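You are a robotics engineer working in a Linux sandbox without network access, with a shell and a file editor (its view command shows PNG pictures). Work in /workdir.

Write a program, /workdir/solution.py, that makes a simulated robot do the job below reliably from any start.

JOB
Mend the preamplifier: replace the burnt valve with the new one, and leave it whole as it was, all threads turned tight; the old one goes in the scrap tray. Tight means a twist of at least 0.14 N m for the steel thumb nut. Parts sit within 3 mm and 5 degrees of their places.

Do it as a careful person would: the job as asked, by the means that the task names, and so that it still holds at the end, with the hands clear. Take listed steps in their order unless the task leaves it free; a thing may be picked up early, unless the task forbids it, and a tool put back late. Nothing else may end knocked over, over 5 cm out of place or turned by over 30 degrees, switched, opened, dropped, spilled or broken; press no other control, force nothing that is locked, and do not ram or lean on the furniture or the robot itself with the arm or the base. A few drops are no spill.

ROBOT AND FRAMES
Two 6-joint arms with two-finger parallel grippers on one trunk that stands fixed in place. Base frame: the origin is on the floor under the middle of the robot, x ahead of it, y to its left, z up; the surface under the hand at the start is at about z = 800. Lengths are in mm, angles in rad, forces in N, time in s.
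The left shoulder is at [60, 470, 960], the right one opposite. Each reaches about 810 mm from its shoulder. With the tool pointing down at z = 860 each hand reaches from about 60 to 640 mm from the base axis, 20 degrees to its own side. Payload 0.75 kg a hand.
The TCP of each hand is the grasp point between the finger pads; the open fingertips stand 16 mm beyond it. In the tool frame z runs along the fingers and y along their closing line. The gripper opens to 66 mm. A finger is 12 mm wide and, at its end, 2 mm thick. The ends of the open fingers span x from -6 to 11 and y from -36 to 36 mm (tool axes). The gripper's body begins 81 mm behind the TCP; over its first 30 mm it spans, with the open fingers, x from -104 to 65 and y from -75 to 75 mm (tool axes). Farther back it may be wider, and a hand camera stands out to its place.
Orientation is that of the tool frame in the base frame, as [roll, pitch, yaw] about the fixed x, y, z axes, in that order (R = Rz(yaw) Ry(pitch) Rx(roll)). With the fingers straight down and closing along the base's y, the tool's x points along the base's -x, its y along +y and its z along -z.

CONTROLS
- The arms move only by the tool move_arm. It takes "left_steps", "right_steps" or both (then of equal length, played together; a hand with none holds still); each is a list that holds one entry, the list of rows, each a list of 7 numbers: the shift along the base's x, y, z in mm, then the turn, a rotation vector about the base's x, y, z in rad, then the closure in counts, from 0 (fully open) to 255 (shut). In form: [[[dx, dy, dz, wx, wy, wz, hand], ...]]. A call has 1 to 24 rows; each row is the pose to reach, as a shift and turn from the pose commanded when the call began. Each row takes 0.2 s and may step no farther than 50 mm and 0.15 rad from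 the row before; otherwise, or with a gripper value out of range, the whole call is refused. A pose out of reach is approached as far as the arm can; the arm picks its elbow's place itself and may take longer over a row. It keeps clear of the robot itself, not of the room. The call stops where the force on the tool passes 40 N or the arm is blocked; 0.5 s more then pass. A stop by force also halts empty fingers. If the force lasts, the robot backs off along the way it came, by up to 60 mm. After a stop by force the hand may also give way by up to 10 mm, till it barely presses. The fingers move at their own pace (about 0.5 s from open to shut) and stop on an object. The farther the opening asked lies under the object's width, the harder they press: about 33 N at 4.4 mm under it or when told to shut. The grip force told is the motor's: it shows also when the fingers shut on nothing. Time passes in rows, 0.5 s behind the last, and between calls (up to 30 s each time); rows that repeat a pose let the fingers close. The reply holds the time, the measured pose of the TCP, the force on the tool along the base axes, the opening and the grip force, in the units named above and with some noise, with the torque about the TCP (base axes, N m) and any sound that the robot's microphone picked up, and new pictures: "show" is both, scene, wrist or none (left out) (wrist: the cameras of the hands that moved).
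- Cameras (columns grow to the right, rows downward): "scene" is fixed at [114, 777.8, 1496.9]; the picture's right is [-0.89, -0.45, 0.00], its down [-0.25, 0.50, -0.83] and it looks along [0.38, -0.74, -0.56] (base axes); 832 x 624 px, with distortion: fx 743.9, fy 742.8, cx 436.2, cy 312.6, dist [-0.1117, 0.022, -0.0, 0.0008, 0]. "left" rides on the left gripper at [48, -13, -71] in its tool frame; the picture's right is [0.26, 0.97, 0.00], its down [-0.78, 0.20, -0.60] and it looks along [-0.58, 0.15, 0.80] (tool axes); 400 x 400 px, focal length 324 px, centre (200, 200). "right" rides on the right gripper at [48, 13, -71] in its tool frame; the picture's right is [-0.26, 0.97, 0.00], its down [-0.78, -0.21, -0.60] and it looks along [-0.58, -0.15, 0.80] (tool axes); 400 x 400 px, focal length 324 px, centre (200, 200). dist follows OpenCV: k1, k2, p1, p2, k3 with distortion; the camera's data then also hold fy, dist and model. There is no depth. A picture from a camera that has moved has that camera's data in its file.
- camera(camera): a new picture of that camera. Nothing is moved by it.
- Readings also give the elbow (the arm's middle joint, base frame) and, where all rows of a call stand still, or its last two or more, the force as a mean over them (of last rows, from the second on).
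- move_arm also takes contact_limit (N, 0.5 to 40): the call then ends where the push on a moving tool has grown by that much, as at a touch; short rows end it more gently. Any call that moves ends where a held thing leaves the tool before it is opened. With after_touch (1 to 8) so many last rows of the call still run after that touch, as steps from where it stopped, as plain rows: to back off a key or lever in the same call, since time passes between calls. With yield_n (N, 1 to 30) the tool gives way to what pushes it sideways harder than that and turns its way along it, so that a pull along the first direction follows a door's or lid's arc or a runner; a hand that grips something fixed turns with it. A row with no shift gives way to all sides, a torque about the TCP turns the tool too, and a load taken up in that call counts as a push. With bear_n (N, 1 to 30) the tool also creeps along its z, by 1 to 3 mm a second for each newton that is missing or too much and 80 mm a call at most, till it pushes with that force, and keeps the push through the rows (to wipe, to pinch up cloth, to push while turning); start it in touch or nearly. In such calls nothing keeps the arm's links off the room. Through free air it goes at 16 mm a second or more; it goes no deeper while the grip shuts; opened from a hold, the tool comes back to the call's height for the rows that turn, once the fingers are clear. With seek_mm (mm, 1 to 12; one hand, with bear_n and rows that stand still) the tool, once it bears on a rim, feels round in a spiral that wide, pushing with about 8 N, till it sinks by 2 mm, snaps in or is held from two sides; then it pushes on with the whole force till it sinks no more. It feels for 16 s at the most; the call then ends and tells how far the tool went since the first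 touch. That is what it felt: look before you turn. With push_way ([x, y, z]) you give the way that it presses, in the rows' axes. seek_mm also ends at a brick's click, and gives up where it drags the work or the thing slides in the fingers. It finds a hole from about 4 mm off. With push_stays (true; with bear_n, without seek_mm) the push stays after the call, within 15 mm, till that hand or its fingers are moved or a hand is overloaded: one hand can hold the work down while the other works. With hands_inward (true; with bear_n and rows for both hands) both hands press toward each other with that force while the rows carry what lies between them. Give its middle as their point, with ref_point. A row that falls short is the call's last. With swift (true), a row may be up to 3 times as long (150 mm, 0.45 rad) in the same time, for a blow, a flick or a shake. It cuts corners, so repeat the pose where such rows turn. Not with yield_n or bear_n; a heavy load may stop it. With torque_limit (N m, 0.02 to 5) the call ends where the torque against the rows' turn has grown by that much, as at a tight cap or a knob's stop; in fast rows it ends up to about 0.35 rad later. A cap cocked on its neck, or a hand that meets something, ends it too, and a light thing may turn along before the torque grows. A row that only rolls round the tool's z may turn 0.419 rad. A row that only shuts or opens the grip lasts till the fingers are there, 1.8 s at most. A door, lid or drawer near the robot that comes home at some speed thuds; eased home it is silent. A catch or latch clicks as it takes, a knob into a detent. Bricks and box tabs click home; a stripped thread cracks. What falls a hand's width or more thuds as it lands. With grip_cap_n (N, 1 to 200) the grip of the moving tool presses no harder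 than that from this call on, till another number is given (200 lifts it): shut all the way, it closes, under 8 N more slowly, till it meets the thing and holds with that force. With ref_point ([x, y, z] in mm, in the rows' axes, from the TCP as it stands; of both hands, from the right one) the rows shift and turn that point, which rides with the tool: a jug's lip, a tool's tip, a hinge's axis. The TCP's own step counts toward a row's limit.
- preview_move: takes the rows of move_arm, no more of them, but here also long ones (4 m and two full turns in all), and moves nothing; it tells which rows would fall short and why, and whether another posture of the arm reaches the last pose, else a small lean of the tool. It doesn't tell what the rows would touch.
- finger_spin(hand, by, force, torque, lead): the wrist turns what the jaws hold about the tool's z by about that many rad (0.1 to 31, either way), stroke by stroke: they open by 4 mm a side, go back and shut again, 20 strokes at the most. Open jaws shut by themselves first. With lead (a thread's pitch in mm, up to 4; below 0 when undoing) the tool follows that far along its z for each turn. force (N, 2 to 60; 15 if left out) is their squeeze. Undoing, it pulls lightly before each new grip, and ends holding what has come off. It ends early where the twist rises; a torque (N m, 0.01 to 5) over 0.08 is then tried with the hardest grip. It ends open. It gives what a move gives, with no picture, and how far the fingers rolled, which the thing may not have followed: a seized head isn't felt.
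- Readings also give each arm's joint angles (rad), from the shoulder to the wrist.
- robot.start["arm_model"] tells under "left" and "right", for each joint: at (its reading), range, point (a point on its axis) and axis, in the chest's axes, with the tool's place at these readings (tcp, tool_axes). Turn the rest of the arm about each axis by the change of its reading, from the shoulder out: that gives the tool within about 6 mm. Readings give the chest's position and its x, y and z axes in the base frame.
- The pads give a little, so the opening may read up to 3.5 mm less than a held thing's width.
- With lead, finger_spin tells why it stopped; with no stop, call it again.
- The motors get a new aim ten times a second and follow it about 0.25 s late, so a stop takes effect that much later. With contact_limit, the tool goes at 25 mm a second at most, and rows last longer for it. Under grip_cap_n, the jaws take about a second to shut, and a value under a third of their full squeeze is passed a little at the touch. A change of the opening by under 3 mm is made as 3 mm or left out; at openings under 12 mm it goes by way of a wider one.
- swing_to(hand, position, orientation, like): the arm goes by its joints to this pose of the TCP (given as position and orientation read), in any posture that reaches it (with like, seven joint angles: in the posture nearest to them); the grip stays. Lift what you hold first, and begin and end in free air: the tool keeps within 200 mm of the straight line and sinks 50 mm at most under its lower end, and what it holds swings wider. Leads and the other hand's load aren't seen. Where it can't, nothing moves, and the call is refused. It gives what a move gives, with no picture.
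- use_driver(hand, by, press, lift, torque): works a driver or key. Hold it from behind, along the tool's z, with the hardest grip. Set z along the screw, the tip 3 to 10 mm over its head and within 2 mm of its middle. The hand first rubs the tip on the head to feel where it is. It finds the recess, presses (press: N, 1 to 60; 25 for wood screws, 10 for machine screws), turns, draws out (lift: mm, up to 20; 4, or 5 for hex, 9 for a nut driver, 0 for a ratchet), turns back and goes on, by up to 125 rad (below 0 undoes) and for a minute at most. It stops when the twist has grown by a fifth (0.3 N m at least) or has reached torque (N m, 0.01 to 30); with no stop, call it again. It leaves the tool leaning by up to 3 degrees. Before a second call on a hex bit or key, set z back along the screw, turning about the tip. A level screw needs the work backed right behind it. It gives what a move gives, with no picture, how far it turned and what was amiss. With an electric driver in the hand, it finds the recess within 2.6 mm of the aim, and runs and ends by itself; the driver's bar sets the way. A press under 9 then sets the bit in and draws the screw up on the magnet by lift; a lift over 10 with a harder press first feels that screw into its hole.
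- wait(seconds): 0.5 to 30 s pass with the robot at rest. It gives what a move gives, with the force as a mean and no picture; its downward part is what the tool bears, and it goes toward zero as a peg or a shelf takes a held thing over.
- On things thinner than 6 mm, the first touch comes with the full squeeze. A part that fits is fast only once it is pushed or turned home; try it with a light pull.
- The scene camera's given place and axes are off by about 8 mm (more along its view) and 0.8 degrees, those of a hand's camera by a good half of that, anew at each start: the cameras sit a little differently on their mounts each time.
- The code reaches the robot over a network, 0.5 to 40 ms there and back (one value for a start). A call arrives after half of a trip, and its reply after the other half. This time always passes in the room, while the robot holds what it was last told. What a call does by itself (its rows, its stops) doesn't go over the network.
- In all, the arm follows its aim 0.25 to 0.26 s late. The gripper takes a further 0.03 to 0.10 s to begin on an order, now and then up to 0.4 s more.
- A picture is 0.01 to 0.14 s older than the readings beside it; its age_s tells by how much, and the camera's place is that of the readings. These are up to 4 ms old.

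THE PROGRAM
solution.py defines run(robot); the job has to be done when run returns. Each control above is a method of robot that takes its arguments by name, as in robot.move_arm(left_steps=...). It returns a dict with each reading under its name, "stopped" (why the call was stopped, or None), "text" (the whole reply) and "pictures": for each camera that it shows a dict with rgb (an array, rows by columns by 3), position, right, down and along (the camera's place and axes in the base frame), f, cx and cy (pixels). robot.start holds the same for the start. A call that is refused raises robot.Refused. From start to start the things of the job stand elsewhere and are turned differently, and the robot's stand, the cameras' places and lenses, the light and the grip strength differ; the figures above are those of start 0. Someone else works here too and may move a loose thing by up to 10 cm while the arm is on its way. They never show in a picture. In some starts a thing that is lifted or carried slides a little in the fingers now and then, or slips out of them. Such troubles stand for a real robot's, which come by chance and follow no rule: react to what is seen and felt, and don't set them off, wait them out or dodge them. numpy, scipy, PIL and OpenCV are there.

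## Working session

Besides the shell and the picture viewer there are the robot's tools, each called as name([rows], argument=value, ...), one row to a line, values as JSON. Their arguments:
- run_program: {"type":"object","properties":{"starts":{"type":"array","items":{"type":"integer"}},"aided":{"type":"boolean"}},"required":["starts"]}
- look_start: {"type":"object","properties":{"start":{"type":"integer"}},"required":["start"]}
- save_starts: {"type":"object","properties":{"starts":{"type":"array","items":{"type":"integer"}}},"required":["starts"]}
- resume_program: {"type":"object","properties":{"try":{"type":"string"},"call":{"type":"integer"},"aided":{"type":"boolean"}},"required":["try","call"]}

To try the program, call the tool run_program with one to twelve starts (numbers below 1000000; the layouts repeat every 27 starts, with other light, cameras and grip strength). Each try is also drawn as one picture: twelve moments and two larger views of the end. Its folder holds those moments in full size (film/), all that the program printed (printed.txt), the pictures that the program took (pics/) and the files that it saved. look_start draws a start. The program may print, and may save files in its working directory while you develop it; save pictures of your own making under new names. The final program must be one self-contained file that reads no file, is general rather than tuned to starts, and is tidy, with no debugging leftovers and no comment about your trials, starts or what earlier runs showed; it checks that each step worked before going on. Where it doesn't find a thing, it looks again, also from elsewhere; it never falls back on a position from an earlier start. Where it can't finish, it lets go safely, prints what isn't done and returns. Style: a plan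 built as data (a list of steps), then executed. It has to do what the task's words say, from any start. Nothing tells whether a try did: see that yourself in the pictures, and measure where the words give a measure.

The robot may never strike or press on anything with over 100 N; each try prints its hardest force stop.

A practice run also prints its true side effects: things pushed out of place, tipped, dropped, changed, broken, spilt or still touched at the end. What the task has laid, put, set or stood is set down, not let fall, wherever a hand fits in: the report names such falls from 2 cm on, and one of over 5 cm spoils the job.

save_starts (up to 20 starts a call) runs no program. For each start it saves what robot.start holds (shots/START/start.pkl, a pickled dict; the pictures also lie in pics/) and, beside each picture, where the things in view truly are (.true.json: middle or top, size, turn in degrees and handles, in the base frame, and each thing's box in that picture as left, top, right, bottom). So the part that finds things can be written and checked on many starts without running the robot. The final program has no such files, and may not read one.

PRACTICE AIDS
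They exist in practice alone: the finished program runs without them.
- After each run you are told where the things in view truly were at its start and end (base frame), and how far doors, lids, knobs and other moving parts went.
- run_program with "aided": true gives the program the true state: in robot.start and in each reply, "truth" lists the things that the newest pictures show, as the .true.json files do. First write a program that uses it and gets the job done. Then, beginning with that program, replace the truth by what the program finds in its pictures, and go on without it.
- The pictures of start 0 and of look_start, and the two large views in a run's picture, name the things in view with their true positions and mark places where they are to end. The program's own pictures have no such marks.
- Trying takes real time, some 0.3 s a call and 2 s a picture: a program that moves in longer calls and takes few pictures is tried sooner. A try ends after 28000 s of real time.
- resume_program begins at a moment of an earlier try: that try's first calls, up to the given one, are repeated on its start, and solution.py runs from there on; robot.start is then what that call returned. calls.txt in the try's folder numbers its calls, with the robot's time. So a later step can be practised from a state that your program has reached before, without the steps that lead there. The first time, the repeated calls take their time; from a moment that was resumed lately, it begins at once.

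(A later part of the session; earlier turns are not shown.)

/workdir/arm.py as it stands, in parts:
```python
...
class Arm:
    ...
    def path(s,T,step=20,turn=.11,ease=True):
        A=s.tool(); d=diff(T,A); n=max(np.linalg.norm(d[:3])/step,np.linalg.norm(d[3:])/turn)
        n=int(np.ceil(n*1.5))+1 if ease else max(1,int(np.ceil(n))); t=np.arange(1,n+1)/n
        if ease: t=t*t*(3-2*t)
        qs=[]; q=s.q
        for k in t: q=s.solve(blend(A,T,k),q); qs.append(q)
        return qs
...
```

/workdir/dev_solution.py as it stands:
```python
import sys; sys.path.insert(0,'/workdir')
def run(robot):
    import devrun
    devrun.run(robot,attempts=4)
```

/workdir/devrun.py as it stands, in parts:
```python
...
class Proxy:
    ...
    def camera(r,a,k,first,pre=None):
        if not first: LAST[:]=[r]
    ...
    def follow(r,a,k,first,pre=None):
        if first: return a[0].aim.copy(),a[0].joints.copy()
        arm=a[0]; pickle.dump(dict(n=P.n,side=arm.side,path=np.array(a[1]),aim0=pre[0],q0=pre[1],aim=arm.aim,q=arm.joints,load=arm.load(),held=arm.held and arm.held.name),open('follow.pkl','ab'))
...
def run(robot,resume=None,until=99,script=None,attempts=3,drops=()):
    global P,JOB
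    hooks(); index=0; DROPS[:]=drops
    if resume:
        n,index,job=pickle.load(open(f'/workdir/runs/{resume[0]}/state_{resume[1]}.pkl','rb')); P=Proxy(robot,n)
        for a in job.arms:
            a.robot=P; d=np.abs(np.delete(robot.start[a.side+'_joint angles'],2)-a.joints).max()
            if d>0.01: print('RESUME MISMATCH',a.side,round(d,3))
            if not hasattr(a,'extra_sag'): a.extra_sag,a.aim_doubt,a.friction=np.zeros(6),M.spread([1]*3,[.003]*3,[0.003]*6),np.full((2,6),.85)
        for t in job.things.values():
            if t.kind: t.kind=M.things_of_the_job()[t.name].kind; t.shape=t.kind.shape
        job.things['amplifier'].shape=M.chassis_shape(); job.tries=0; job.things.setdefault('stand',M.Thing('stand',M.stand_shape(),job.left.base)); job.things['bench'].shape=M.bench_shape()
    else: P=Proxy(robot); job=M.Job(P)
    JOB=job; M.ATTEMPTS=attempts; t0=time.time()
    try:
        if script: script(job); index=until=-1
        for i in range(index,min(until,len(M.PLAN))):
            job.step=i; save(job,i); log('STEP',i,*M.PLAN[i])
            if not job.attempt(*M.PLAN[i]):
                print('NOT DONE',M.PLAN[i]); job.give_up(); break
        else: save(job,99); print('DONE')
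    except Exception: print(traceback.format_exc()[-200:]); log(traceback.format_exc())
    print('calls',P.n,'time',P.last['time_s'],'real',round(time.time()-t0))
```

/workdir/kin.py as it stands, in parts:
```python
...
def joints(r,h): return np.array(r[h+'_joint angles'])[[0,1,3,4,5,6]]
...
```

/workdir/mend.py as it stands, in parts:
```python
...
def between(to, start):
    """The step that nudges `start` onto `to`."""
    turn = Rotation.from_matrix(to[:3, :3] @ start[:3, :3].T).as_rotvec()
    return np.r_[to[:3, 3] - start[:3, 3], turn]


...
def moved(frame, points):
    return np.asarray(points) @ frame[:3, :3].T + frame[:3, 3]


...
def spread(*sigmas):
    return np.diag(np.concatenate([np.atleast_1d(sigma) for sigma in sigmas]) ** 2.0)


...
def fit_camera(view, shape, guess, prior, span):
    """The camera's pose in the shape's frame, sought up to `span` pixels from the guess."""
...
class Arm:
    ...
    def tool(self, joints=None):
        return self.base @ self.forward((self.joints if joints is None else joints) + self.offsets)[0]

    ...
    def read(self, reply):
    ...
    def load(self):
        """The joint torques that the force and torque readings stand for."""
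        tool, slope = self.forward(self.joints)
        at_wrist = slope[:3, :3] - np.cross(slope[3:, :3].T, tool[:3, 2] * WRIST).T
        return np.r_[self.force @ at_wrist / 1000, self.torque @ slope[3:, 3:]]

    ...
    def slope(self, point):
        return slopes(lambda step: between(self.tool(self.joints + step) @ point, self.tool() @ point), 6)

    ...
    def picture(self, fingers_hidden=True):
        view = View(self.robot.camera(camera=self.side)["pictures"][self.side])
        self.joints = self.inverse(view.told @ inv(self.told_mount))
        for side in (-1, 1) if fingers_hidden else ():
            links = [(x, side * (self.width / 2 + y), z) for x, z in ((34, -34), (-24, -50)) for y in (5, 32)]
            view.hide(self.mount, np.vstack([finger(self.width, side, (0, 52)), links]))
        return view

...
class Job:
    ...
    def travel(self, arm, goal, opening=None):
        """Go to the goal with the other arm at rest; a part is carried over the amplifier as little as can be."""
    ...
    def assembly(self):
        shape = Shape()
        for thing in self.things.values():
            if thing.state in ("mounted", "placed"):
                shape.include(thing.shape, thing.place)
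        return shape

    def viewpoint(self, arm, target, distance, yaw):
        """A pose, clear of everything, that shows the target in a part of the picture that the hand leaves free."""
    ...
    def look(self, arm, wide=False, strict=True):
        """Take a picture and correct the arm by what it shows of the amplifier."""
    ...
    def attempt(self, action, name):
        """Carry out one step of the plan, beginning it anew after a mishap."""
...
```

run_program(starts=[55,57,60,67,73,78], aided=true)

```text
start 55: the program ran to its end; ended at 995 s after 686 calls; force stops 0; side effects: none; picture: runs/057_start55/film.png
truly, at the start (base frame, mm): valve guard middle [440.0, 165.0, 933.0], turned -90.0 degrees; tall valve middle [440.0, 215.0, 898.0], turned -90.0 degrees; tall valve middle [440.0, 115.0, 898.0], turned -90.0 degrees; new valve middle [360.0, -45.0, 846.0], turned 90.0 degrees; screening can middle [440.0, 165.0, 891.0], turned -90.0 degrees; steel thumb nut middle [440.0, 255.0, 949.0], turned -90.0 degrees; steel thumb nut middle [440.0, 75.0, 949.0], turned -90.0 degrees; burnt valve middle [440.0, 165.0, 889.0], turned -90.0 degrees; scrap tray top [400.0, -126.0, 819.0], turned -7.0 degrees; preamplifier chassis middle [464.0, 165.0, 884.0], turned -90.0 degrees; scrap tray middle [400.0, -126.0, 828.0], turned -7.0 degrees; repair board middle [430.0, 195.0, 813.0], turned -90.0 degrees; preamplifier leaflet middle [695.0, 303.0, 933.0], turned -94.0 degrees
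truly, at the end (base frame, mm): valve guard middle [431.0, 170.0, 933.0], turned -92.0 degrees; tall valve middle [433.0, 220.0, 898.0], turned -92.0 degrees; tall valve middle [430.0, 120.0, 898.0], turned -92.0 degrees; new valve middle [432.0, 170.0, 889.0], turned 74.0 degrees; screening can middle [432.0, 170.0, 891.0], turned -90.0 degrees; steel thumb nut middle [435.0, 260.0, 949.0], turned -20.0 degrees; steel thumb nut middle [429.0, 80.0, 949.0], turned -176.0 degrees; map sheet middle [400.0, -530.0, 800.0], its own corners [[505.0, -381.0, 800.0], [295.0, -381.0, 800.0], [295.0, -678.0, 800.0], [505.0, -678.0, 800.0]], 100% lying open; repair board middle [430.0, 195.0, 813.0], turned -90.0 degrees; preamplifier chassis middle [456.0, 169.0, 884.0], turned -92.0 degrees
DONE
calls 686 time 994.7 real 1499

start 57: the program ran to its end; ended at 932 s after 602 calls; force stops 0; side effects: none; picture: runs/057_start57/film.png
truly, at the start (base frame, mm): valve guard middle [440.0, 215.0, 933.0], turned -90.0 degrees; tall valve middle [440.0, 265.0, 898.0], turned -90.0 degrees; tall valve middle [440.0, 165.0, 898.0], turned -90.0 degrees; new valve middle [360.0, 5.0, 846.0], turned 90.0 degrees; screening can middle [440.0, 215.0, 891.0], turned -90.0 degrees; steel thumb nut middle [440.0, 305.0, 949.0], turned -90.0 degrees; scrap tray top [469.0, -9.0, 819.0], turned -19.0 degrees; preamplifier chassis middle [464.0, 215.0, 884.0], turned -90.0 degrees; repair board middle [430.0, 245.0, 813.0], turned -90.0 degrees; scrap tray middle [469.0, -9.0, 828.0], turned -19.0 degrees; preamplifier leaflet middle [697.0, 364.0, 933.0], turned -89.0 degrees
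truly, at the end (base frame, mm): valve guard middle [432.0, 219.0, 933.0], turned -92.0 degrees; tall valve middle [434.0, 268.0, 898.0], turned -92.0 degrees; tall valve middle [431.0, 168.0, 898.0], turned -92.0 degrees; new valve middle [433.0, 218.0, 888.0], turned 89.0 degrees; screening can middle [433.0, 218.0, 891.0], turned -92.0 degrees; steel thumb nut middle [435.0, 308.0, 949.0], turned -2.0 degrees; steel thumb nut middle [430.0, 128.0, 949.0], turned -30.0 degrees; burnt valve middle [468.0, -8.0, 829.0], turned -163.0 degrees; map sheet middle [400.0, -480.0, 800.0], its own corners [[505.0, -331.0, 800.0], [295.0, -331.0, 800.0], [295.0, -628.0, 800.0], [505.0, -628.0, 800.0]], 100% lying open; preamplifier chassis middle [457.0, 218.0, 884.0], turned -92.0 degrees; repair board middle [430.0, 245.0, 813.0], turned -90.0 degrees
DONE
calls 602 time 932.0 real 1377

start 60: the program ran to its end; ended at 1063 s after 676 calls; force stops 0; side effects: none; picture: runs/057_start60/film.png
truly, at the start (base frame, mm): valve guard middle [390.0, 65.0, 933.0], turned -90.0 degrees; tall valve middle [390.0, 115.0, 898.0], turned -90.0 degrees; tall valve middle [390.0, 15.0, 898.0], turned -90.0 degrees; new valve middle [310.0, -145.0, 846.0], turned 90.0 degrees; screening can middle [390.0, 65.0, 891.0], turned -90.0 degrees; steel thumb nut middle [390.0, 155.0, 949.0], turned -90.0 degrees; steel thumb nut middle [390.0, -25.0, 949.0], turned -90.0 degrees; burnt valve middle [390.0, 65.0, 889.0], turned -90.0 degrees; scrap tray top [405.0, -128.0, 819.0], turned -164.0 degrees; scrap tray middle [405.0, -128.0, 828.0], turned -164.0 degrees; preamplifier chassis middle [414.0, 65.0, 884.0], turned -90.0 degrees; repair board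 middle [380.0, 95.0, 813.0], turned -90.0 degrees
truly, at the end (base frame, mm): valve guard middle [388.0, 68.0, 933.0], turned -88.0 degrees; tall valve middle [387.0, 117.0, 898.0], turned -88.0 degrees; tall valve middle [390.0, 17.0, 898.0], turned -88.0 degrees; new valve middle [389.0, 68.0, 889.0], turned 106.0 degrees; screening can middle [388.0, 67.0, 891.0], turned -89.0 degrees; steel thumb nut middle [386.0, 157.0, 949.0], turned -51.0 degrees; steel thumb nut middle [391.0, -23.0, 949.0], turned -32.0 degrees; burnt valve middle [426.0, -136.0, 829.0], turned -105.0 degrees; map sheet middle [350.0, -630.0, 800.0], its own corners [[455.0, -481.0, 800.0], [245.0, -481.0, 800.0], [245.0, -778.0, 800.0], [455.0, -778.0, 800.0]], 100% lying open; loan card middle [580.0, 500.0, 801.0], turned -180.0 degrees; scrap tray middle [405.0, -128.0, 828.0], turned -164.0 degrees
put_on guard: the guard did not come along
put_on guard: stopped in row 1 (left hand): the held thing left the tool; the commanded pose is now the measured one
DONE
calls 676 time 1062.7 real 1535

start 67: the program ran to its end; ended at 1121 s after 788 calls; force stops 0; side effects: none; picture: runs/057_start67/film.png
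truly, at the start (base frame, mm): valve guard middle [490.0, 165.0, 933.0], turned -90.0 degrees; tall valve middle [490.0, 215.0, 898.0], turned -90.0 degrees; tall valve middle [490.0, 115.0, 898.0], turned -90.0 degrees; new valve middle [410.0, -45.0, 846.0], turned 90.0 degrees; screening can middle [490.0, 165.0, 891.0], turned -90.0 degrees; steel thumb nut middle [490.0, 255.0, 949.0], turned -90.0 degrees; steel thumb nut middle [490.0, 75.0, 949.0], turned -90.0 degrees; scrap tray top [504.0, -68.0, 819.0], turned 81.0 degrees; preamplifier chassis middle [514.0, 165.0, 884.0], turned -90.0 degrees; repair board middle [480.0, 195.0, 813.0], turned -90.0 degrees; map sheet middle [450.0, -530.0, 800.0], its own corners [[555.0, -381.0, 800.0], [345.0, -381.0, 800.0], [345.0, -678.0, 800.0], [555.0, -678.0, 800.0]], 100% lying open
truly, at the end (base frame, mm): valve guard middle [484.0, 167.0, 933.0], turned -89.0 degrees; tall valve middle [485.0, 217.0, 898.0], turned -89.0 degrees; tall valve middle [486.0, 117.0, 898.0], turned -89.0 degrees; new valve middle [485.0, 167.0, 889.0], turned 60.0 degrees; screening can middle [485.0, 167.0, 891.0], turned -92.0 degrees; steel thumb nut middle [484.0, 257.0, 949.0], turned -14.0 degrees; steel thumb nut middle [486.0, 77.0, 949.0], turned -35.0 degrees; burnt valve middle [510.0, -80.0, 829.0], turned -145.0 degrees; scrap tray top [504.0, -68.0, 819.0], turned 81.0 degrees; map sheet middle [450.0, -530.0, 800.0], its own corners [[555.0, -381.0, 800.0], [345.0, -381.0, 800.0], [345.0, -678.0, 800.0], [555.0, -678.0, 800.0]], 100% lying open; repair board middle [480.0, 195.0, 813.0], turned -90.0 degrees
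DONE
calls 788 time 1120.7 real 1760

start 73: the program ran to its end; ended at 1043 s after 732 calls; force stops 0; side effects: none; picture: runs/057_start73/film.png
truly, at the start (base frame, mm): valve guard middle [390.0, 165.0, 933.0], turned -90.0 degrees; tall valve middle [390.0, 215.0, 898.0], turned -90.0 degrees; tall valve middle [390.0, 115.0, 898.0], turned -90.0 degrees; new valve middle [310.0, -45.0, 846.0], turned 90.0 degrees; screening can middle [390.0, 165.0, 891.0], turned -90.0 degrees; steel thumb nut middle [390.0, 255.0, 949.0], turned -90.0 degrees; steel thumb nut middle [390.0, 75.0, 949.0], turned -90.0 degrees; burnt valve middle [390.0, 165.0, 889.0], turned -90.0 degrees; scrap tray top [440.0, -55.0, 819.0], turned 90.0 degrees; scrap tray middle [440.0, -55.0, 828.0], turned 90.0 degrees; preamplifier chassis middle [414.0, 165.0, 884.0], turned -90.0 degrees; repair board middle [380.0, 195.0, 813.0], turned -90.0 degrees; preamplifier leaflet middle [630.0, 330.0, 933.0], turned -90.0 degrees
truly, at the end (base frame, mm): valve guard middle [385.0, 167.0, 933.0], turned -90.0 degrees; tall valve middle [386.0, 216.0, 898.0], turned -90.0 degrees; tall valve middle [385.0, 116.0, 898.0], turned -90.0 degrees; new valve middle [386.0, 166.0, 889.0], turned 89.0 degrees; screening can middle [386.0, 166.0, 891.0], turned -91.0 degrees; steel thumb nut middle [386.0, 256.0, 949.0], turned -24.0 degrees; steel thumb nut middle [385.0, 76.0, 949.0], turned -174.0 degrees; burnt valve middle [436.0, -76.0, 829.0], turned -135.0 degrees; map sheet middle [350.0, -530.0, 800.0], its own corners [[455.0, -381.0, 800.0], [245.0, -381.0, 800.0], [245.0, -678.0, 800.0], [455.0, -678.0, 800.0]], 100% lying open; preamplifier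 chassis middle [410.0, 166.0, 884.0], turned -90.0 degrees; repair board middle [380.0, 195.0, 813.0], turned -90.0 degrees; preamplifier leaflet middle [630.0, 330.0, 933.0], turned -90.0 degrees; box tag middle [600.0, -410.0, 800.0], turned -86.0 degrees; box tag middle [600.0, -485.0, 800.0], turned -95.0 degrees; magnifying glass middle [585.0, -615.0, 809.0], turned 177.0 degrees
DONE
calls 732 time 1043.3 real 1638

start 78: the program ran to its end; ended at 1099 s after 747 calls; force stops 0; side effects: none; picture: runs/057_start78/film.png
truly, at the start (base frame, mm): valve guard middle [490.0, 215.0, 933.0], turned -90.0 degrees; tall valve middle [490.0, 265.0, 898.0], turned -90.0 degrees; tall valve middle [490.0, 165.0, 898.0], turned -90.0 degrees; new valve middle [410.0, 5.0, 846.0], turned 90.0 degrees; screening can middle [490.0, 215.0, 891.0], turned -90.0 degrees; steel thumb nut middle [490.0, 305.0, 949.0], turned -90.0 degrees; steel thumb nut middle [490.0, 125.0, 949.0], turned -90.0 degrees; scrap tray top [404.0, -85.0, 819.0], turned -28.0 degrees; map sheet middle [450.0, -480.0, 800.0], its own corners [[555.0, -331.0, 800.0], [345.0, -331.0, 800.0], [345.0, -628.0, 800.0], [555.0, -628.0, 800.0]], 100% lying open; preamplifier chassis middle [514.0, 215.0, 884.0], turned -90.0 degrees; repair board middle [480.0, 245.0, 813.0], turned -90.0 degrees
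truly, at the end (base frame, mm): valve guard middle [483.0, 217.0, 933.0], turned -90.0 degrees; tall valve middle [484.0, 267.0, 898.0], turned -90.0 degrees; tall valve middle [484.0, 167.0, 898.0], turned -90.0 degrees; new valve middle [484.0, 217.0, 889.0], turned 90.0 degrees; screening can middle [484.0, 217.0, 891.0], turned -92.0 degrees; steel thumb nut middle [484.0, 307.0, 949.0], turned -179.0 degrees; steel thumb nut middle [484.0, 127.0, 949.0], turned -23.0 degrees; burnt valve middle [407.0, -77.0, 829.0], turned -29.0 degrees; scrap tray top [404.0, -85.0, 819.0], turned -28.0 degrees; map sheet middle [450.0, -480.0, 800.0], its own corners [[555.0, -331.0, 800.0], [345.0, -331.0, 800.0], [345.0, -628.0, 800.0], [555.0, -628.0, 800.0]], 100% lying open; repair board middle [480.0, 245.0, 813.0], turned -90.0 degrees; preamplifier chassis middle [508.0, 217.0, 884.0], turned -90.0 degrees
put_on right nut: the right nut is not where it was
put_on right nut: the right nut is not where it was
DONE
calls 747 time 1099.1 real 1614
```

```bash
cd /workdir; cat > rep.py <<'E'
import sys,glob,pickle,re,numpy as np
from mend import *
for d in sorted(sum([glob.glob(f'runs/{r}*') for r in sys.argv[1:]],[])):
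    L=open(d+'/trace.txt').read().split('\n'); out=[]; step=-1; S={}
    for l in L:
        w=l.split()
        if len(w)<3: continue
        if w[2]=='STEP': step=int(w[3]); S[step]=dict(n=int(w[0]),touch=0,mis=0,pull=0,low=1)
        elif step>=0:
            s=S[step]; s['end']=int(w[0])
            if w[2]=='touch': s['touch']+=1
            if w[2]=='MISHAP': s['mis']+=1
            if w[2]=='pull': s['pull']=max(s['pull'],abs(float(w[3])))
            if w[2]=='sight' and int(w[5])>200: s['low']=min(s['low'],float(w[4]))
    B={}
    for k in list(range(1,12))+[99]:
        try: B[k]=inv(pickle.load(open(f'{d}/state_{k}.pkl','rb'))[2].left.base)
        except Exception: pass
    ks=sorted(B)
    print(d[5:]); print('  calls',[S[k].get('end',0)-S[k]['n'] for k in S]); print('  touch',[S[k]['touch'] for k in S if k>=5],'pull',[S[k]['pull'] for k in S if 3<=k<=7],'low',min(S[k]['low'] for k in S),'rise',[l.split()[3] for l in L if ' rise ' in l],'cov',[l.split()[3] for l in L if ' covered ' in l])
    print('  drift',[tuple((B[b][:2,3]-B[a][:2,3]).round().astype(int).tolist()) for a,b in zip(ks,ks[1:])])
    for l in L:
        if 'MISHAP' in l: print('   ',l[:130])
E
python3 rep.py 057
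```

```text
057_start55
  calls [31, 76, 83, 23, 28, 58, 47, 58, 25, 93, 155, 6]
  touch [0, 3, 2, 1, 2, 2, 0] pull [0, 12.0, 18.0, 18.0, 22.0] low 0.51 rise ['0.5', '0.5'] cov ['0.113', '0.116']
  drift [(0, 2), (-1, 0), (4, 3), (1, 1), (-1, 0), (0, 0), (0, 0), (0, 0), (-2, 2), (-5, 2), (2, 0)]
057_start57
  calls [29, 73, 79, 22, 23, 49, 47, 27, 26, 93, 127, 6]
  touch [0, 3, 1, 1, 2, 5, 0] pull [0, 10.0, 20.0, 14.0, 14.0] low 0.56 rise ['0.0', '1.0'] cov ['0.144', '0.139']
  drift [(1, 6), (-5, -1), (3, 1), (1, 0), (-1, 0), (0, -1), (-1, 0), (-1, 0), (1, 1), (-3, 1), (2, 1)]
057_start60
  calls [28, 77, 87, 24, 22, 53, 47, 52, 59, 88, 128, 8]
  touch [0, 3, 1, 1, 2, 2, 0] pull [0, 10.0, 18.0, 14.0, 20.0] low 0.52 rise ['-0.5', '0.5'] cov ['0.153', '0.139']
  drift [(1, 9), (0, 0), (-1, 0), (-1, 0), (0, -1), (0, 0), (-1, -1), (1, -2), (0, 1), (0, 0), (1, 0)]
     403   603 MISHAP the guard did not come along
     404   604 MISHAP stopped in row 1 (left hand): the held thing left the tool; the commanded pose is now the measured one
057_start67
  calls [29, 78, 107, 24, 26, 55, 101, 51, 33, 106, 169, 6]
  touch [0, 11, 2, 2, 2, 3, 0] pull [0, 14.0, 16.0, 16.0, 20.0] low 0.51 rise ['0.5', '0.0'] cov ['0.117', '0.121']
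  drift [(-3, 3), (0, -6), (0, 1), (1, 0), (0, 0), (0, -1), (1, 1), (1, 0), (-4, 3), (-1, 1), (2, -1)]
057_start73
  calls [29, 76, 67, 22, 24, 57, 46, 74, 49, 107, 174, 6]
  touch [0, 3, 7, 5, 2, 2, 0] pull [0, 10.0, 20.0, 18.0, 14.0] low 0.57 rise ['-0.5', '0.0'] cov ['0.139', '0.119']
  drift [(2, 3), (1, -4), (2, -1), (1, -1), (-1, 1), (1, 0), (-1, 0), (0, -1), (-1, 2), (-4, 1), (0, 0)]
057_start78
  calls [31, 68, 93, 20, 21, 59, 40, 54, 33, 160, 159, 6]
  touch [0, 2, 2, 2, 2, 3, 0] pull [0, 10.0, 18.0, 16.0, 20.0] low 0.53 rise ['0.0', '0.0'] cov ['0.117', '0.114']
  drift [(0, -2), (-1, -2), (-1, 1), (-1, 0), (0, 0), (0, 0), (-1, -1), (1, 1), (-3, 3), (-1, 1), (2, 0)]
     584   820 MISHAP the right nut is not where it was
     603   863 MISHAP the right nut is not where it was
```

```bash
cd /workdir; awk '$1>=578 && $1<=625' runs/057_start78/trace.txt | cut -c1-190 | grep -v "joint   "; echo; sed -n '/STEP 6/,/STEP 7/p' runs/057_start67/trace.txt | grep -v -E "pull|land" | cut -c1-150;  sed -n '/STEP 7/,/STEP 9/p' runs/057_start73/trace.txt | grep -v -E "pull|land" | cut -c1-150
```

```text
 580   813   release left nut left pinch [ -0.1  90.3 976.5] yaw -24 tilt 0 [-1.  -0.3 -6.7] 30.4 
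 581   813   sight left 0.72 276 [ 0.1 -0.2 -0.  -0.   0.  -0.2] at [  2.7  88.6 985.4]
 581   813   rise 0.0
 581   813 STEP 10 put_on right nut
 584   820   thing 0.29 99 [ 7.2  0.6  0.1  0.   0.  -0. ] mid [-54.  315.4 823.2] lean 0 
 584   820 MISHAP the right nut is not where it was
 589   828   sight left 0.81 811 [-1.1  0.5  0.4 -0.   0.  -0.5] at [ -36.    -2.7 1072.9]
 591   834   likely 2.6 [([-42.0, 315.0, 822.0], 0)] [([1.0, 90.0, 949.0], 0), ([-41.0, 315.0, 822.0], 0)]
 593   839   joint sq 1 0.65 mid [-42.4 315.5 822. ] z [-0.0, -0.0, 1.0] [([1.0, 90.0, 949.0], 0), ([-41.0, 315.0, 822.0], 0)]
 593   839   joint sq 1 0.33 mid [-42.4 315.5 822. ] z [0.0, -0.0, -1.0] [([1.0, 90.0, 949.0], 0), ([-41.0, 315.0, 822.0], 0)]
 595   844   sight left 0.97 187 [ 0.2  0.5  0.   0.  -0.  -0. ] at [-43.9 323.  910.6]
 595   844   joint sq 2 0.63 mid [-42.8 315.2 822. ] z [-0.0, -0.0, 1.0] [([1.0, 90.0, 949.0], 0), ([-41.0, 315.0, 822.0], 0)]
 595   844   joint sq 2 0.33 mid [-42.8 314.6 822. ] z [-0.0, 0.0, -1.0] [([1.0, 90.0, 949.0], 0), ([-41.0, 315.0, 822.0], 0)]
 598   855   joint sq 3 0.71 mid [-42.9 315.2 822. ] z [0.0, -0.0, 1.0] [([1.0, 90.0, 949.0], 0), ([-41.0, 315.0, 822.0], 0)]
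 598   855   joint sq 3 0.33 mid [-42.5 315.3 822. ] z [-0.0, -0.0, -1.0] [([1.0, 90.0, 949.0], 0), ([-41.0, 315.0, 822.0], 0)]
 601   862   thing 0.78 98 [ 0.7  0.1  0.6  0.3 -1.   0. ] mid [-42.3 315.3 822.6] lean 1 [([1.0, 90.0, 949.0], 0), ([-41.0, 315.0, 822.0], 0)]
 603   863   thing 0.0 0 [ 0.  0. -0. -0. -0. -0.] mid [-42.3 315.3 822.6] lean 1 [([1.0, 90.0, 949.0], 0), ([12.0, 342.0, 822.0], 0)]
 603   863 MISHAP the right nut is not where it was
 608   872   sight left 0.77 691 [-0.4 -0.5  0.2 -0.   0.  -0.1] at [ -36.2   -4.4 1073. ]
 610   878   likely 2.6 [([12.0, 342.0, 822.0], 0)] [([1.0, 90.0, 949.0], 0), ([12.0, 342.0, 822.0], 0)]
 612   884   joint sq 1 0.63 mid [ 11.2 342.9 822. ] z [-0.0, -0.0, 1.0] [([1.0, 90.0, 949.0], 0), ([12.0, 342.0, 822.0], 0)]
 612   884   joint sq 1 0.38 mid [ 11.2 342.8 822. ] z [0.0, -0.0, -1.0] [([1.0, 90.0, 949.0], 0), ([12.0, 342.0, 822.0], 0)]
 614   889   sight left 0.95 94 [ 0.4  0.4 -0.1  0.  -0.  -0. ] at [  9.2 350.5 909.7]
 614   889   joint sq 2 0.64 mid [ 11.1 342.5 822. ] z [-0.0, 0.0, 1.0] [([1.0, 90.0, 949.0], 0), ([12.0, 342.0, 822.0], 0)]
 614   889   joint sq 2 0.36 mid [ 11.3 342.8 822. ] z [0.0, -0.0, -1.0] [([1.0, 90.0, 949.0], 0), ([12.0, 342.0, 822.0], 0)]
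 617   899   joint sq 3 0.68 mid [ 10.9 342.7 822. ] z [0.0, -0.0, 1.0] [([1.0, 90.0, 949.0], 0), ([12.0, 342.0, 822.0], 0)]
 617   899   joint sq 3 0.36 mid [ 11.2 342.8 822. ] z [0.0, -0.0, -1.0] [([1.0, 90.0, 949.0], 0), ([12.0, 342.0, 822.0], 0)]
 619   905   thing 0.85 98 [-0.   0.3  0.2 -0.   0.8  0. ] mid [ 11.1 343.1 824.2] lean 3 [([1.0, 90.0, 949.0], 0), ([12.0, 342.0, 822.0], 0)]
 621   906   thing 0.79 99 [-0.6 -0.2 -0.2 -0.6  0.6 -0. ] mid [ 10.6 343.  824. ] lean 2 [([1.0, 90.0, 949.0], 0), ([12.0, 342.0, 822.0], 0)]

 319   478 STEP 6 put_on new valve
 323   490   thing 0.53 121 [-0.9  1.3 -0.2 -0.   0.   0. ] mid [ -80.9 -208.7  846.3] lean 0 
 325   492   thing 0.43 125 [ 0.5  0.2  0.1  0.   0.  -0. ] mid [ -80.4 -208.5  846.4] lean 0 
 327   494   trim [-0.6 -1.3 -0.1  0.   0.1 -0.2] -> [ 1.2 -0.5  2.1 -0.2 -0.1 -0.3] 2 False
 329   497   trim [ 0.3  0.7  2.4  0.1 -0.1 -0.1] -> [-0.  -0.2 -1.2  0.1  0.2 -0.1] 1 True
 330   498   take new valve left pinch [ -79.7 -208.9  844.5] yaw -60 tilt 13 [-9.7 13.   0. ] 30.0 [([410.0, -45.0, 846.0], 90.0, 0)]
 331   498   shut new valve left pinch [ -79.4 -209.5  844.6] yaw -60 tilt 13 [ 4.9 -7.7  2.6] 18.9 
 332   500   lift new valve left pinch [ -79.5 -209.8  860.6] yaw -60 tilt 13 [ 4.8 -6.1 -5.6] 18.9 
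 335   506   sight left 0.74 105 [-0.2  1.6 -0.2  0.   0.   0.2] at [ -0.   -1.7 934.7]
 335   506   slide 0.45 [-0.9 -0.  -0.5 -0.   1.3 -0. ] err (array([ 0. , -0.3, -1.1]), 0)
 337   508   sight left 0.7 91 [ 0.  -0.1 -0.   0.   0.   0. ] at [ -0.1  -4.4 918.5]
 337   508   slide 0.54 [-0.2 -0.   0.1 -0.1  0.4  0. ] err (array([ 0.1, -0.7, -0.4]), 1)
 338   509   hover new valve left pinch [  1.   -0.8 901.7] yaw -90 tilt 15 [ 1.4 -0.9  4.5] 18.9 
 344   516   trim [-3.9  1.   7.2  0.  -0.   0. ] -> [ 1.7  0.1  3.9 -0.3 -0.4 -0.4] 6 False
 346   519   touch 0.0 [-0.6  1.   0.   0.1 -0.  -0.7] seat [6.  0.6]
 349   522   trim [ 5.2  1.   3.9  0.1  0.2 -0.2] -> [ 0.1 -0.1  3.9  0.2  0.4 -0.6] 2 True
 351   524   touch -0.1 [-0.2 -0.2 -0.1 -0.8  0.5 -0.7] seat [-0.2  0.2]
 354   528   touch -0.1 [-0.5 -0.6 -0.1 -0.6  0.6 -0.2] seat [-0.3  1.2]
 360   535   trim [ 0.3  0.9  4.8  0.2  0.  -0.2] -> [ 0.4 -0.1  4.5  0.2 -0.1 -0.5] 5 True
 362   537   touch 0.1 [-0.4  0.2  0.1 -0.3  0.4 -0.4] seat [-0.5  0.2]
 366   542   trim [-2.3  1.6  5.3  0.1  0.2 -0. ] -> [ 0.3 -0.7  5.1  0.1  0.3 -0.3] 3 True
 368   544   touch -0.1 [-0.3 -0.5 -0.1 -0.8  0.4 -0.4] seat [ 0.2 -0.7]
 373   550   trim [ 1.3 -3.3  4.   0.2 -0.  -0. ] -> [ 0.6 -0.6  4.3  0.1  0.2  0.3] 4 True
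 375   552   touch -0.2 [-0.3 -0.5 -0.2 -0.7  0.4  0.4] seat [-0.6  2.2]
 382   560   trim [ 1.2  2.3  6.5 -0.2 -0.   0.2] -> [ 1.  -0.5  2.5  0.1 -0.5 -0.2] 6 False
 384   563   touch -0.3 [ 0.3  1.  -0.3  0.3  0.1 -0.1] seat [ 0.4 -2. ]
 390   569   trim [-2.7 -1.9  4.3 -0.   0.2  0.1] -> [ 0.6 -0.3  4.3 -0.1 -0.3  0.3] 5 True
 392   572   touch -0.1 [-0.2  0.2 -0.1  0.   0.1  0.3] seat [1.4 0.8]
 396   576   trim [ 2.6 -1.2  5.7  0.   0.1  0.1] -> [ 0.3 -0.1  4.4  0.5  0.5  0.3] 3 True
 398   579   touch -0.3 [-0.1  0.3 -0.3 -0.7  0.7  0. ] seat [-0.9  1.2]
 402   583   trim [-0.9  4.7  6.1 -0.2 -0.3  0.3] -> [ 0.4 -0.2  2.8 -0.2 -0.3 -0.2] 3 True
 404   586   touch -0.4 [ 0.2  0.6 -0.4  0.3 -0.2 -0.1] seat [ 1.1 -2.8]
 410   592   trim [-0.5 -3.1  4.7  0.5  0.  -0.2] -> [ 0.6 -0.4  3.9  0.2  0.2 -0.3] 5 True
 413   596   touch -2.8 [-0.9 -0.6 -2.8 -0.7  0.5 -0.7] seat [0.  3.6]
 413   596   enter new valve left pinch [  0.2   1.6 891.7] yaw -91 tilt 14 [ 5.5 -4.6 13.2] 18.9 
 417   600    ! heard: snap
 420   603   release new valve left pinch [ -0.2   3.  934.1] yaw -91 tilt 14 [ 1.8 -1.7 -6.6] 30.0 
 420   603 STEP 7 put_on can
 321   495 STEP 7 put_on can
 323   499   sight left 0.68 418 [ 0.   0.1  0.1 -0.  -0.  -0. ] at [-92.   46.4 935.3]
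 323   499   thing 0.78 111 [-0.2 -0.5  0.3 -0.  -0.  -0. ] mid [-94.5  48.4 845.6] lean 0 
 325   500   sight left 0.57 265 [-0.1  0.2 -0.1  0.   0.  -0. ] at [-91.6  44.8 900.6]
 325   500   thing 0.73 111 [ 0.2 -0.1 -0.  -0.  -0.   0. ] mid [-94.3  48.3 845.6] lean 0 
 326   502   trim [ 1.1 -1.9  1.8 -0.3  0.  -0.2] -> [ 0.4  0.2  1.5 -0.1  0.1 -0.1] 1 True
 328   504   trim [ 0.9 -1.4  4.1 -0.2 -0.2 -0.3] -> [ 0.4 -0.6  1.2  0.1  0.1 -0.3] 1 True
 329   505   take can left pinch [-93.8  47.8 862.7] yaw -45 tilt 0 [ 0.2  0.  -0.1] 44.0 [([295.0, 210.0, 845.0], -74.0, 0)]
 330   506   shut can left pinch [-93.9  47.6 862.8] yaw -45 tilt 0 [ 0.5 -0.2  0.4] 27.0 
 331   508   lift can left pinch [-94.7  47.3 926.9] yaw -45 tilt 0 [ 0.2 -1.4 -6.6] 27.0 
 334   512   sight left 0.59 127 [ 0.5 -0.9  0.1 -0.  -0.  -0. ] at [   2.1   -5.6 1001.9]
 334   512   slide 0.67 [-1.3  0.  -0.3  0.   0.1  0. ] err (array([-0.2,  1.6,  0.3]), 1)
 336   513   sight left 0.64 140 [-0.   0.  -0.1  0.   0.   0. ] at [  3.   -5.4 988.7]
 336   513   slide 0.73 [-0.   0.1  0.2  0.1 -0.   0. ] err (array([ 0.3,  0.4, -0.3]), 1)
 339   517   trim [ 0.6 -1.5  8.5 -0.2  0.   0. ] -> [ 0.6 -0.2  0.9 -0.1 -0.1  0. ] 3 True
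 340   519   hover can left pinch [  1.5  -2.  921.9] yaw -60 tilt 0 [ 1.3 -1.2  3.8] 27.0 
 344   523   trim [ 0.3 -0.3  6.5  0.   0.2 -0.1] -> [ 0.8 -0.5  4.4 -0.1 -0.  -0.1] 4 True
 346   526   touch 0.7 [ 1.   0.5  0.7 -0.3  0.2 -0.1] seat [ 0.9 -0.6]
 349   529   trim [-0.2  0.5  5.4  0.3  0.1  0. ] -> [ 0.8 -0.7  5.   0.2  0.1  0. ] 2 True
 351   532   touch 0.5 [ 1.5  0.4  0.5 -0.2  0.5  0.1] seat [ 1.1 -0.3]
 354   535   trim [ 0.5  1.6  4.9  0.1  0.  -0. ] -> [ 0.7 -0.6  5.3  0.1 -0.  -0. ] 2 True
 356   537   touch 0.5 [ 0.5  0.7  0.5 -0.1  0.4 -0. ] seat [ 0.3 -0.5]
 363   545   trim [-2.6  0.2  4.7  0.1  0.2 -0.1] -> [ 0.4 -0.   4.2  0.2  0.1  0.1] 6 False
 365   548   touch 0.1 [ 0.1  0.4  0.1 -0.3  0.5  0.1] seat [ 1.5 -0.4]
 372   556   trim [ 1.4 -1.9  4.5 -0.   0.2  0.2] -> [ 0.5 -0.8  3.4 -0.   0.2  0.2] 6 True
 374   558   touch 0.9 [-0.   0.1  0.9 -0.3  0.6  0.2] seat [-1.   1.6]
 381   566   trim [-0.9  3.4  5.3 -0.  -0.3 -0.3] -> [ 0.6  0.3  4.4 -0.1  0.1 -0.1] 6 False
 383   568   touch 0.5 [-0.2  0.6  0.5 -0.3  0.3 -0.1] seat [ 0.8 -1.3]
 386   572   trim [-0.1 -2.4  5.9  0.1 -0.1 -0.1] -> [ 0.2 -0.5  3.2  0.2 -0.1  0.3] 2 True
 389   575   touch -6.5 [-1.7 -0.7 -6.5 -0.2  1.   0.3] seat [-0.7  2.3]
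 389   575   enter can left pinch [  0.9  -0.1 908.8] yaw -60 tilt 1 [ 0.2 -1.  11.7] 27.0 
 392   578    ! heard: snap
 395   581   release can left pinch [  1.2  -1.  941.7] yaw -60 tilt 1 [ 0.1  0.2 -6.9] 44.0 
 395   581 STEP 8 put_on guard
 397   586   sight left 0.87 252 [ 0.2  0.8  0.1 -0.  -0.  -0. ] at [  9.5 246.  891.2]
 397   586   thing 0.89 202 [-0.5 -0.4 -0.1  0.   0.   0.2] mid [  7.3 249.3 822.9] lean 0 
 399   588   sight left 0.69 83 [ 0.1  0.1 -0.1  0.  -0.  -0. ] at [  9.2 246.2 856.1]
 399   588   thing 0.95 208 [ 0.2 -0.1 -0.1 -0.   0.  -0. ] mid [  7.5 249.1 822.9] lean 0 
 400   589   trim [ 1.7 -0.5  0.5  0.1 -0.  -0.2] -> [ 0.3  0.5  0.2  0.2  0.1 -0.2] 1 True
 402   592   trim [ 1.4 -0.4  3.9 -0.1 -0.3  0.1] -> [0.1 0.2 0.2 0.  0.3 0.1] 1 True
 403   593   take guard left pinch [  6.1 249.3 825.8] yaw -90 tilt 1 [-6.7  0.8 -0.6] 65.9 [([394.0, 412.0, 823.0], -89.0, 0)]
 404   594   shut guard left pinch [  6.3 249.1 826. ] yaw -90 tilt 1 [-5.  1.  0.] 51.0 
 405   596   lift guard left pinch [  7.1 249.5 849.2] yaw -90 tilt 1 [ 0.4 -0.3 -8.6] 51.0 
 408   603   slide 0.85 [-1.7  0.  -0.2  0.1 -0.3 -0. ] err (array([0.3, 2. , 0.5]), 1)
 410   604   slide 0.90 [-0.4  0.   0.6  0.   0.3 -0. ] err (array([0. , 0.8, 1. ]), 1)
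 411   606   hover guard left pinch [  0.6  -2.  956.1] yaw -90 tilt 0 [11.  -9.4  1.4] 51.0 
 415   610   trim [ 0.6  0.1  7.1 -0.1 -0.1  0.1] -> [ 0.3 -0.2  3.6  0.   0.3  0. ] 4 True
 417   613   touch 0.8 [ 0.4  0.1  0.8 -0.4  0.2  0. ] seat [ 0.1 -0.4]
 419   615   trim [-0.5 -0.2  5.8  0.2  0.1  0.2] -> [ 0.3 -0.1  4.3  0.1 -0.1  0.1] 1 True
 421   618   touch 0.9 [0.1 0.9 0.9 0.  0.3 0.1] seat [1.2 0.6]
 423   620   trim [0.3 1.  6.4 0.1 0.3 0.1] -> [-0.   0.3  4.7  0.   0.2  0.1] 1 True
 425   622   touch 0.9 [-0.1  0.5  0.9 -0.2  0.2  0.2] seat [-0.2  0. ]
 428   626   trim [-1.7  1.7  6.1  0.2  0.2  0. ] -> [ 0.  -0.2  3.6 -0.   0.1  0.1] 2 True
 430   628   touch 0.8 [ 0.4  0.1  0.8 -0.2  0.2  0. ] seat [ 0.8 -1.4]
 437   636   trim [ 0.5 -2.9  7.6  0.1  0.2  0.1] -> [ 1.1  0.3  4.1  0.5 -0.3 -0.1] 6 False
 441   640   touch -13.2 [ -1.3  -0.8 -13.2  -1.    1.5  -0.2] seat [-1.   3.2]
 441   640   enter guard left pinch [ -0.8   0.8 935.7] yaw -90 tilt 2 [ 2.6 -3.2 14.8] 51.0 
 441   640   settle guard left pinch [ -0.8   0.8 935.7] yaw -90 tilt 2 [ 2.6 -3.2 14.8] 51.0 
 444   644   release guard left pinch [ -1.6   1.3 962.7] yaw -90 tilt 2 [ 1.4 -0.4 -6.1] 65.9 
 444   644 STEP 9 put_on left nut
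```

```bash
cd /workdir; cat > solution.py <<'E'
import sys; sys.path.insert(0,'/workdir')
def run(robot):
    import devrun as D, mend as M, numpy as np
    def script(job):
        job.step=0; job.attempt("find_work","amplifier"); arm=job.left
        job.travel(arm, job.viewpoint(arm,(0,0,900),170,-0.8)); job.look(arm); job.look(arm); q0=arm.joints.copy(); shape=job.assembly()
        prior=M.inv(M.spread([3]*3,[.02]*3))
        for j in range(6):
            out=[]
            for way in (1,-1,1,-1):
                e=np.eye(6)[j]*way*0.05
                arm.follow([q0-e*.5,q0-e,q0-e]); arm.follow([q0-e*.5,q0])
                v=arm.picture(); cam=arm.camera(); f=M.fit_camera(v,shape,cam,prior,12)
                d=M.between(f.frame@M.inv(arm.mount)@M.PINCH,arm.tool()@M.PINCH); out.append(np.r_[M.moved(cam@M.inv(f.frame),(0,0,900))-(0,0,900),d[3:]/M.DEG])
            out=np.array(out); S=arm.slope(M.PINCH)[:,j]
            print(j,'diff',np.round(out[0]-out[1],2).tolist(),np.round(out[2]-out[3],2).tolist(),'per deg',np.round(S[:3]*M.DEG,1).tolist())
    D.run(robot,script=script)
E
sed -i "s/^        if script: script(job); index=until=-1/        if script: script(job); index=until=-1/" devrun.py
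```

```text
(no output)
```

run_program(starts=[73,67,55], aided=true)

```text
start 73: the program ran to its end; ended at 126 s after 105 calls; force stops 0; side effects: none; picture: runs/058_start73/film.png
truly, at the start (base frame, mm): valve guard middle [390.0, 165.0, 933.0], turned -90.0 degrees; tall valve middle [390.0, 215.0, 898.0], turned -90.0 degrees; tall valve middle [390.0, 115.0, 898.0], turned -90.0 degrees; new valve middle [310.0, -45.0, 846.0], turned 90.0 degrees; screening can middle [390.0, 165.0, 891.0], turned -90.0 degrees; steel thumb nut middle [390.0, 255.0, 949.0], turned -90.0 degrees; steel thumb nut middle [390.0, 75.0, 949.0], turned -90.0 degrees; burnt valve middle [390.0, 165.0, 889.0], turned -90.0 degrees; scrap tray top [440.0, -55.0, 819.0], turned 90.0 degrees; scrap tray middle [440.0, -55.0, 828.0], turned 90.0 degrees; preamplifier chassis middle [414.0, 165.0, 884.0], turned -90.0 degrees; repair board middle [380.0, 195.0, 813.0], turned -90.0 degrees; preamplifier leaflet middle [630.0, 330.0, 933.0], turned -90.0 degrees
truly, at the end (base frame, mm): valve guard middle [390.0, 165.0, 933.0], turned -90.0 degrees; tall valve middle [390.0, 215.0, 898.0], turned -90.0 degrees; tall valve middle [390.0, 115.0, 898.0], turned -90.0 degrees; new valve middle [310.0, -45.0, 846.0], turned 90.0 degrees; screening can middle [390.0, 165.0, 891.0], turned -90.0 degrees; steel thumb nut middle [390.0, 255.0, 949.0], turned -90.0 degrees; steel thumb nut middle [390.0, 75.0, 949.0], turned -90.0 degrees; burnt valve middle [390.0, 165.0, 889.0], turned -90.0 degrees; preamplifier chassis middle [414.0, 165.0, 884.0], turned -90.0 degrees; repair board middle [380.0, 195.0, 813.0], turned -90.0 degrees; scrap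 tray middle [440.0, -55.0, 828.0], turned 90.0 degrees; preamplifier leaflet middle [630.0, 330.0, 933.0], turned -90.0 degrees; map sheet middle [350.0, -530.0, 800.0], its own corners [[455.0, -381.0, 800.0], [245.0, -381.0, 800.0], [245.0, -678.0, 800.0], [455.0, -678.0, 800.0]], 100% lying open; box tag middle [600.0, -410.0, 800.0], turned -86.0 degrees; box tag middle [600.0, -485.0, 800.0], turned -95.0 degrees
0 diff [0.29, -0.05, 0.09, 0.04, -0.09, -0.04] [-0.16, 0.07, -0.03, -0.1, 0.13, 0.02] per deg [-5.1, -5.6, 0.0]
1 diff [0.2, 0.08, 0.12, -0.03, 0.02, 0.04] [-0.06, 0.09, -0.1, -0.09, 0.1, 0.08] per deg [0.2, -0.2, -7.6]
2 diff [-0.17, 0.06, -0.05, -0.08, 0.04, 0.02] [0.2, -0.04, 0.2, 0.01, 0.01, 0.0] per deg [-3.2, 3.0, -5.1]
3 diff [0.26, -0.19, 0.16, 0.05, -0.09, -0.02] [-0.17, 0.32, -0.17, -0.04, 0.05, 0.03] per deg [-2.4, -2.7, -0.0]
4 diff [0.04, -0.03, 0.14, -0.01, 0.02, -0.01] [0.02, 0.04, 0.08, 0.02, 0.03, -0.01] per deg [-2.7, 2.5, 0.1]
5 diff [-0.08, -0.06, -0.05, -0.01, 0.0, 0.03] [0.07, -0.0, -0.18, -0.08, 0.05, -0.01] per deg [-0.0, -0.0, 0.0]
DONE
calls 105 time 125.8 real 126

start 67: the program ran to its end; ended at 123 s after 105 calls; force stops 0; side effects: none; picture: runs/058_start67/film.png
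truly, at the start (base frame, mm): valve guard middle [490.0, 165.0, 933.0], turned -90.0 degrees; tall valve middle [490.0, 215.0, 898.0], turned -90.0 degrees; tall valve middle [490.0, 115.0, 898.0], turned -90.0 degrees; new valve middle [410.0, -45.0, 846.0], turned 90.0 degrees; screening can middle [490.0, 165.0, 891.0], turned -90.0 degrees; steel thumb nut middle [490.0, 255.0, 949.0], turned -90.0 degrees; steel thumb nut middle [490.0, 75.0, 949.0], turned -90.0 degrees; scrap tray top [504.0, -68.0, 819.0], turned 81.0 degrees; preamplifier chassis middle [514.0, 165.0, 884.0], turned -90.0 degrees; repair board middle [480.0, 195.0, 813.0], turned -90.0 degrees; map sheet middle [450.0, -530.0, 800.0], its own corners [[555.0, -381.0, 800.0], [345.0, -381.0, 800.0], [345.0, -678.0, 800.0], [555.0, -678.0, 800.0]], 100% lying open
truly, at the end (base frame, mm): valve guard middle [490.0, 165.0, 933.0], turned -90.0 degrees; tall valve middle [490.0, 215.0, 898.0], turned -90.0 degrees; tall valve middle [490.0, 115.0, 898.0], turned -90.0 degrees; new valve middle [410.0, -45.0, 846.0], turned 90.0 degrees; screening can middle [490.0, 165.0, 891.0], turned -90.0 degrees; steel thumb nut middle [490.0, 255.0, 949.0], turned -90.0 degrees; steel thumb nut middle [490.0, 75.0, 949.0], turned -90.0 degrees; burnt valve middle [490.0, 165.0, 889.0], turned -90.0 degrees; scrap tray top [504.0, -68.0, 819.0], turned 81.0 degrees; preamplifier chassis middle [514.0, 165.0, 884.0], turned -90.0 degrees; repair board middle [480.0, 195.0, 813.0], turned -90.0 degrees; scrap tray middle [504.0, -68.0, 828.0], turned 81.0 degrees; preamplifier leaflet middle [739.0, 309.0, 933.0], turned -90.0 degrees; map sheet middle [450.0, -530.0, 800.0], its own corners [[555.0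, -381.0, 800.0], [345.0, -381.0, 800.0], [345.0, -678.0, 800.0], [555.0, -678.0, 800.0]], 100% lying open
0 diff [0.05, 0.39, 0.02, -0.07, 0.1, 0.03] [0.04, 0.21, -0.07, -0.09, 0.06, 0.08] per deg [-5.1, -7.4, 0.0]
1 diff [-0.2, -0.08, -0.21, -0.01, -0.05, -0.04] [0.02, -0.15, 0.09, 0.05, -0.05, -0.05] per deg [0.4, -0.3, -9.0]
2 diff [-0.08, -0.26, -0.12, 0.07, -0.1, -0.08] [-0.36, 0.01, 0.01, 0.05, -0.01, 0.03] per deg [-2.6, 1.8, -5.1]
3 diff [0.14, -0.03, 0.08, 0.01, 0.01, 0.0] [0.1, -0.08, 0.1, 0.02, -0.02, 0.01] per deg [-2.1, -3.0, 0.0]
4 diff [0.11, 0.12, 0.21, 0.01, 0.02, 0.01] [0.11, -0.08, 0.21, -0.02, 0.05, 0.02] per deg [-3.0, 2.1, 0.1]
5 diff [-0.07, 0.26, -0.31, -0.01, 0.07, 0.01] [0.38, -0.05, 0.43, -0.02, -0.04, -0.05] per deg [-0.0, -0.0, 0.0]
DONE
calls 105 time 123.2 real 124

start 55: the program ran to its end; ended at 127 s after 105 calls; force stops 0; side effects: none; picture: runs/058_start55/film.png
truly, at the start (base frame, mm): valve guard middle [440.0, 165.0, 933.0], turned -90.0 degrees; tall valve middle [440.0, 215.0, 898.0], turned -90.0 degrees; tall valve middle [440.0, 115.0, 898.0], turned -90.0 degrees; new valve middle [360.0, -45.0, 846.0], turned 90.0 degrees; screening can middle [440.0, 165.0, 891.0], turned -90.0 degrees; steel thumb nut middle [440.0, 255.0, 949.0], turned -90.0 degrees; steel thumb nut middle [440.0, 75.0, 949.0], turned -90.0 degrees; burnt valve middle [440.0, 165.0, 889.0], turned -90.0 degrees; scrap tray top [400.0, -126.0, 819.0], turned -7.0 degrees; preamplifier chassis middle [464.0, 165.0, 884.0], turned -90.0 degrees; scrap tray middle [400.0, -126.0, 828.0], turned -7.0 degrees; repair board middle [430.0, 195.0, 813.0], turned -90.0 degrees; preamplifier leaflet middle [695.0, 303.0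, 933.0], turned -94.0 degrees
truly, at the end (base frame, mm): valve guard middle [440.0, 165.0, 933.0], turned -90.0 degrees; tall valve middle [440.0, 215.0, 898.0], turned -90.0 degrees; tall valve middle [440.0, 115.0, 898.0], turned -90.0 degrees; new valve middle [360.0, -45.0, 846.0], turned 90.0 degrees; screening can middle [440.0, 165.0, 891.0], turned -90.0 degrees; steel thumb nut middle [440.0, 255.0, 949.0], turned -90.0 degrees; steel thumb nut middle [440.0, 75.0, 949.0], turned -90.0 degrees; burnt valve middle [440.0, 165.0, 889.0], turned -90.0 degrees; scrap tray top [400.0, -126.0, 819.0], turned -7.0 degrees; preamplifier chassis middle [464.0, 165.0, 884.0], turned -90.0 degrees; repair board middle [430.0, 195.0, 813.0], turned -90.0 degrees; preamplifier leaflet middle [695.0, 303.0, 933.0], turned -94.0 degrees; scrap tray middle [400.0, -126.0, 828.0], turned -7.0 degrees; map sheet middle [400.0, -530.0, 800.0], its own corners [[505.0, -381.0, 800.0], [295.0, -381.0, 800.0], [295.0, -678.0, 800.0], [505.0, -678.0, 800.0]], 100% lying open
0 diff [0.06, 0.0, -0.1, -0.07, -0.02, -0.06] [-0.07, 0.24, 0.14, -0.02, -0.04, -0.01] per deg [-5.4, -6.4, -0.0]
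1 diff [0.07, -0.34, 0.21, -0.07, 0.02, -0.02] [-0.12, -0.19, 0.33, -0.01, 0.06, 0.01] per deg [0.2, -0.1, -8.3]
2 diff [-0.1, 0.17, 0.05, 0.04, 0.02, 0.02] [0.04, -0.11, 0.12, -0.02, -0.02, -0.02] per deg [-3.1, 2.6, -5.1]
3 diff [-0.11, -0.09, 0.11, -0.05, -0.01, 0.03] [0.01, 0.1, -0.02, -0.05, 0.04, 0.03] per deg [-2.3, -2.8, -0.0]
4 diff [-0.06, 0.3, 0.0, -0.02, 0.03, 0.01] [-0.18, -0.2, 0.3, -0.05, -0.07, -0.03] per deg [-2.8, 2.3, 0.1]
5 diff [-0.17, -0.24, 0.02, -0.09, 0.06, 0.0] [0.03, 0.02, -0.03, 0.07, 0.02, 0.04] per deg [-0.0, -0.0, -0.0]
DONE
calls 105 time 126.6 real 128
```

```bash
cd /workdir; cp dev_solution.py solution.py
```

```text
(no output)
```

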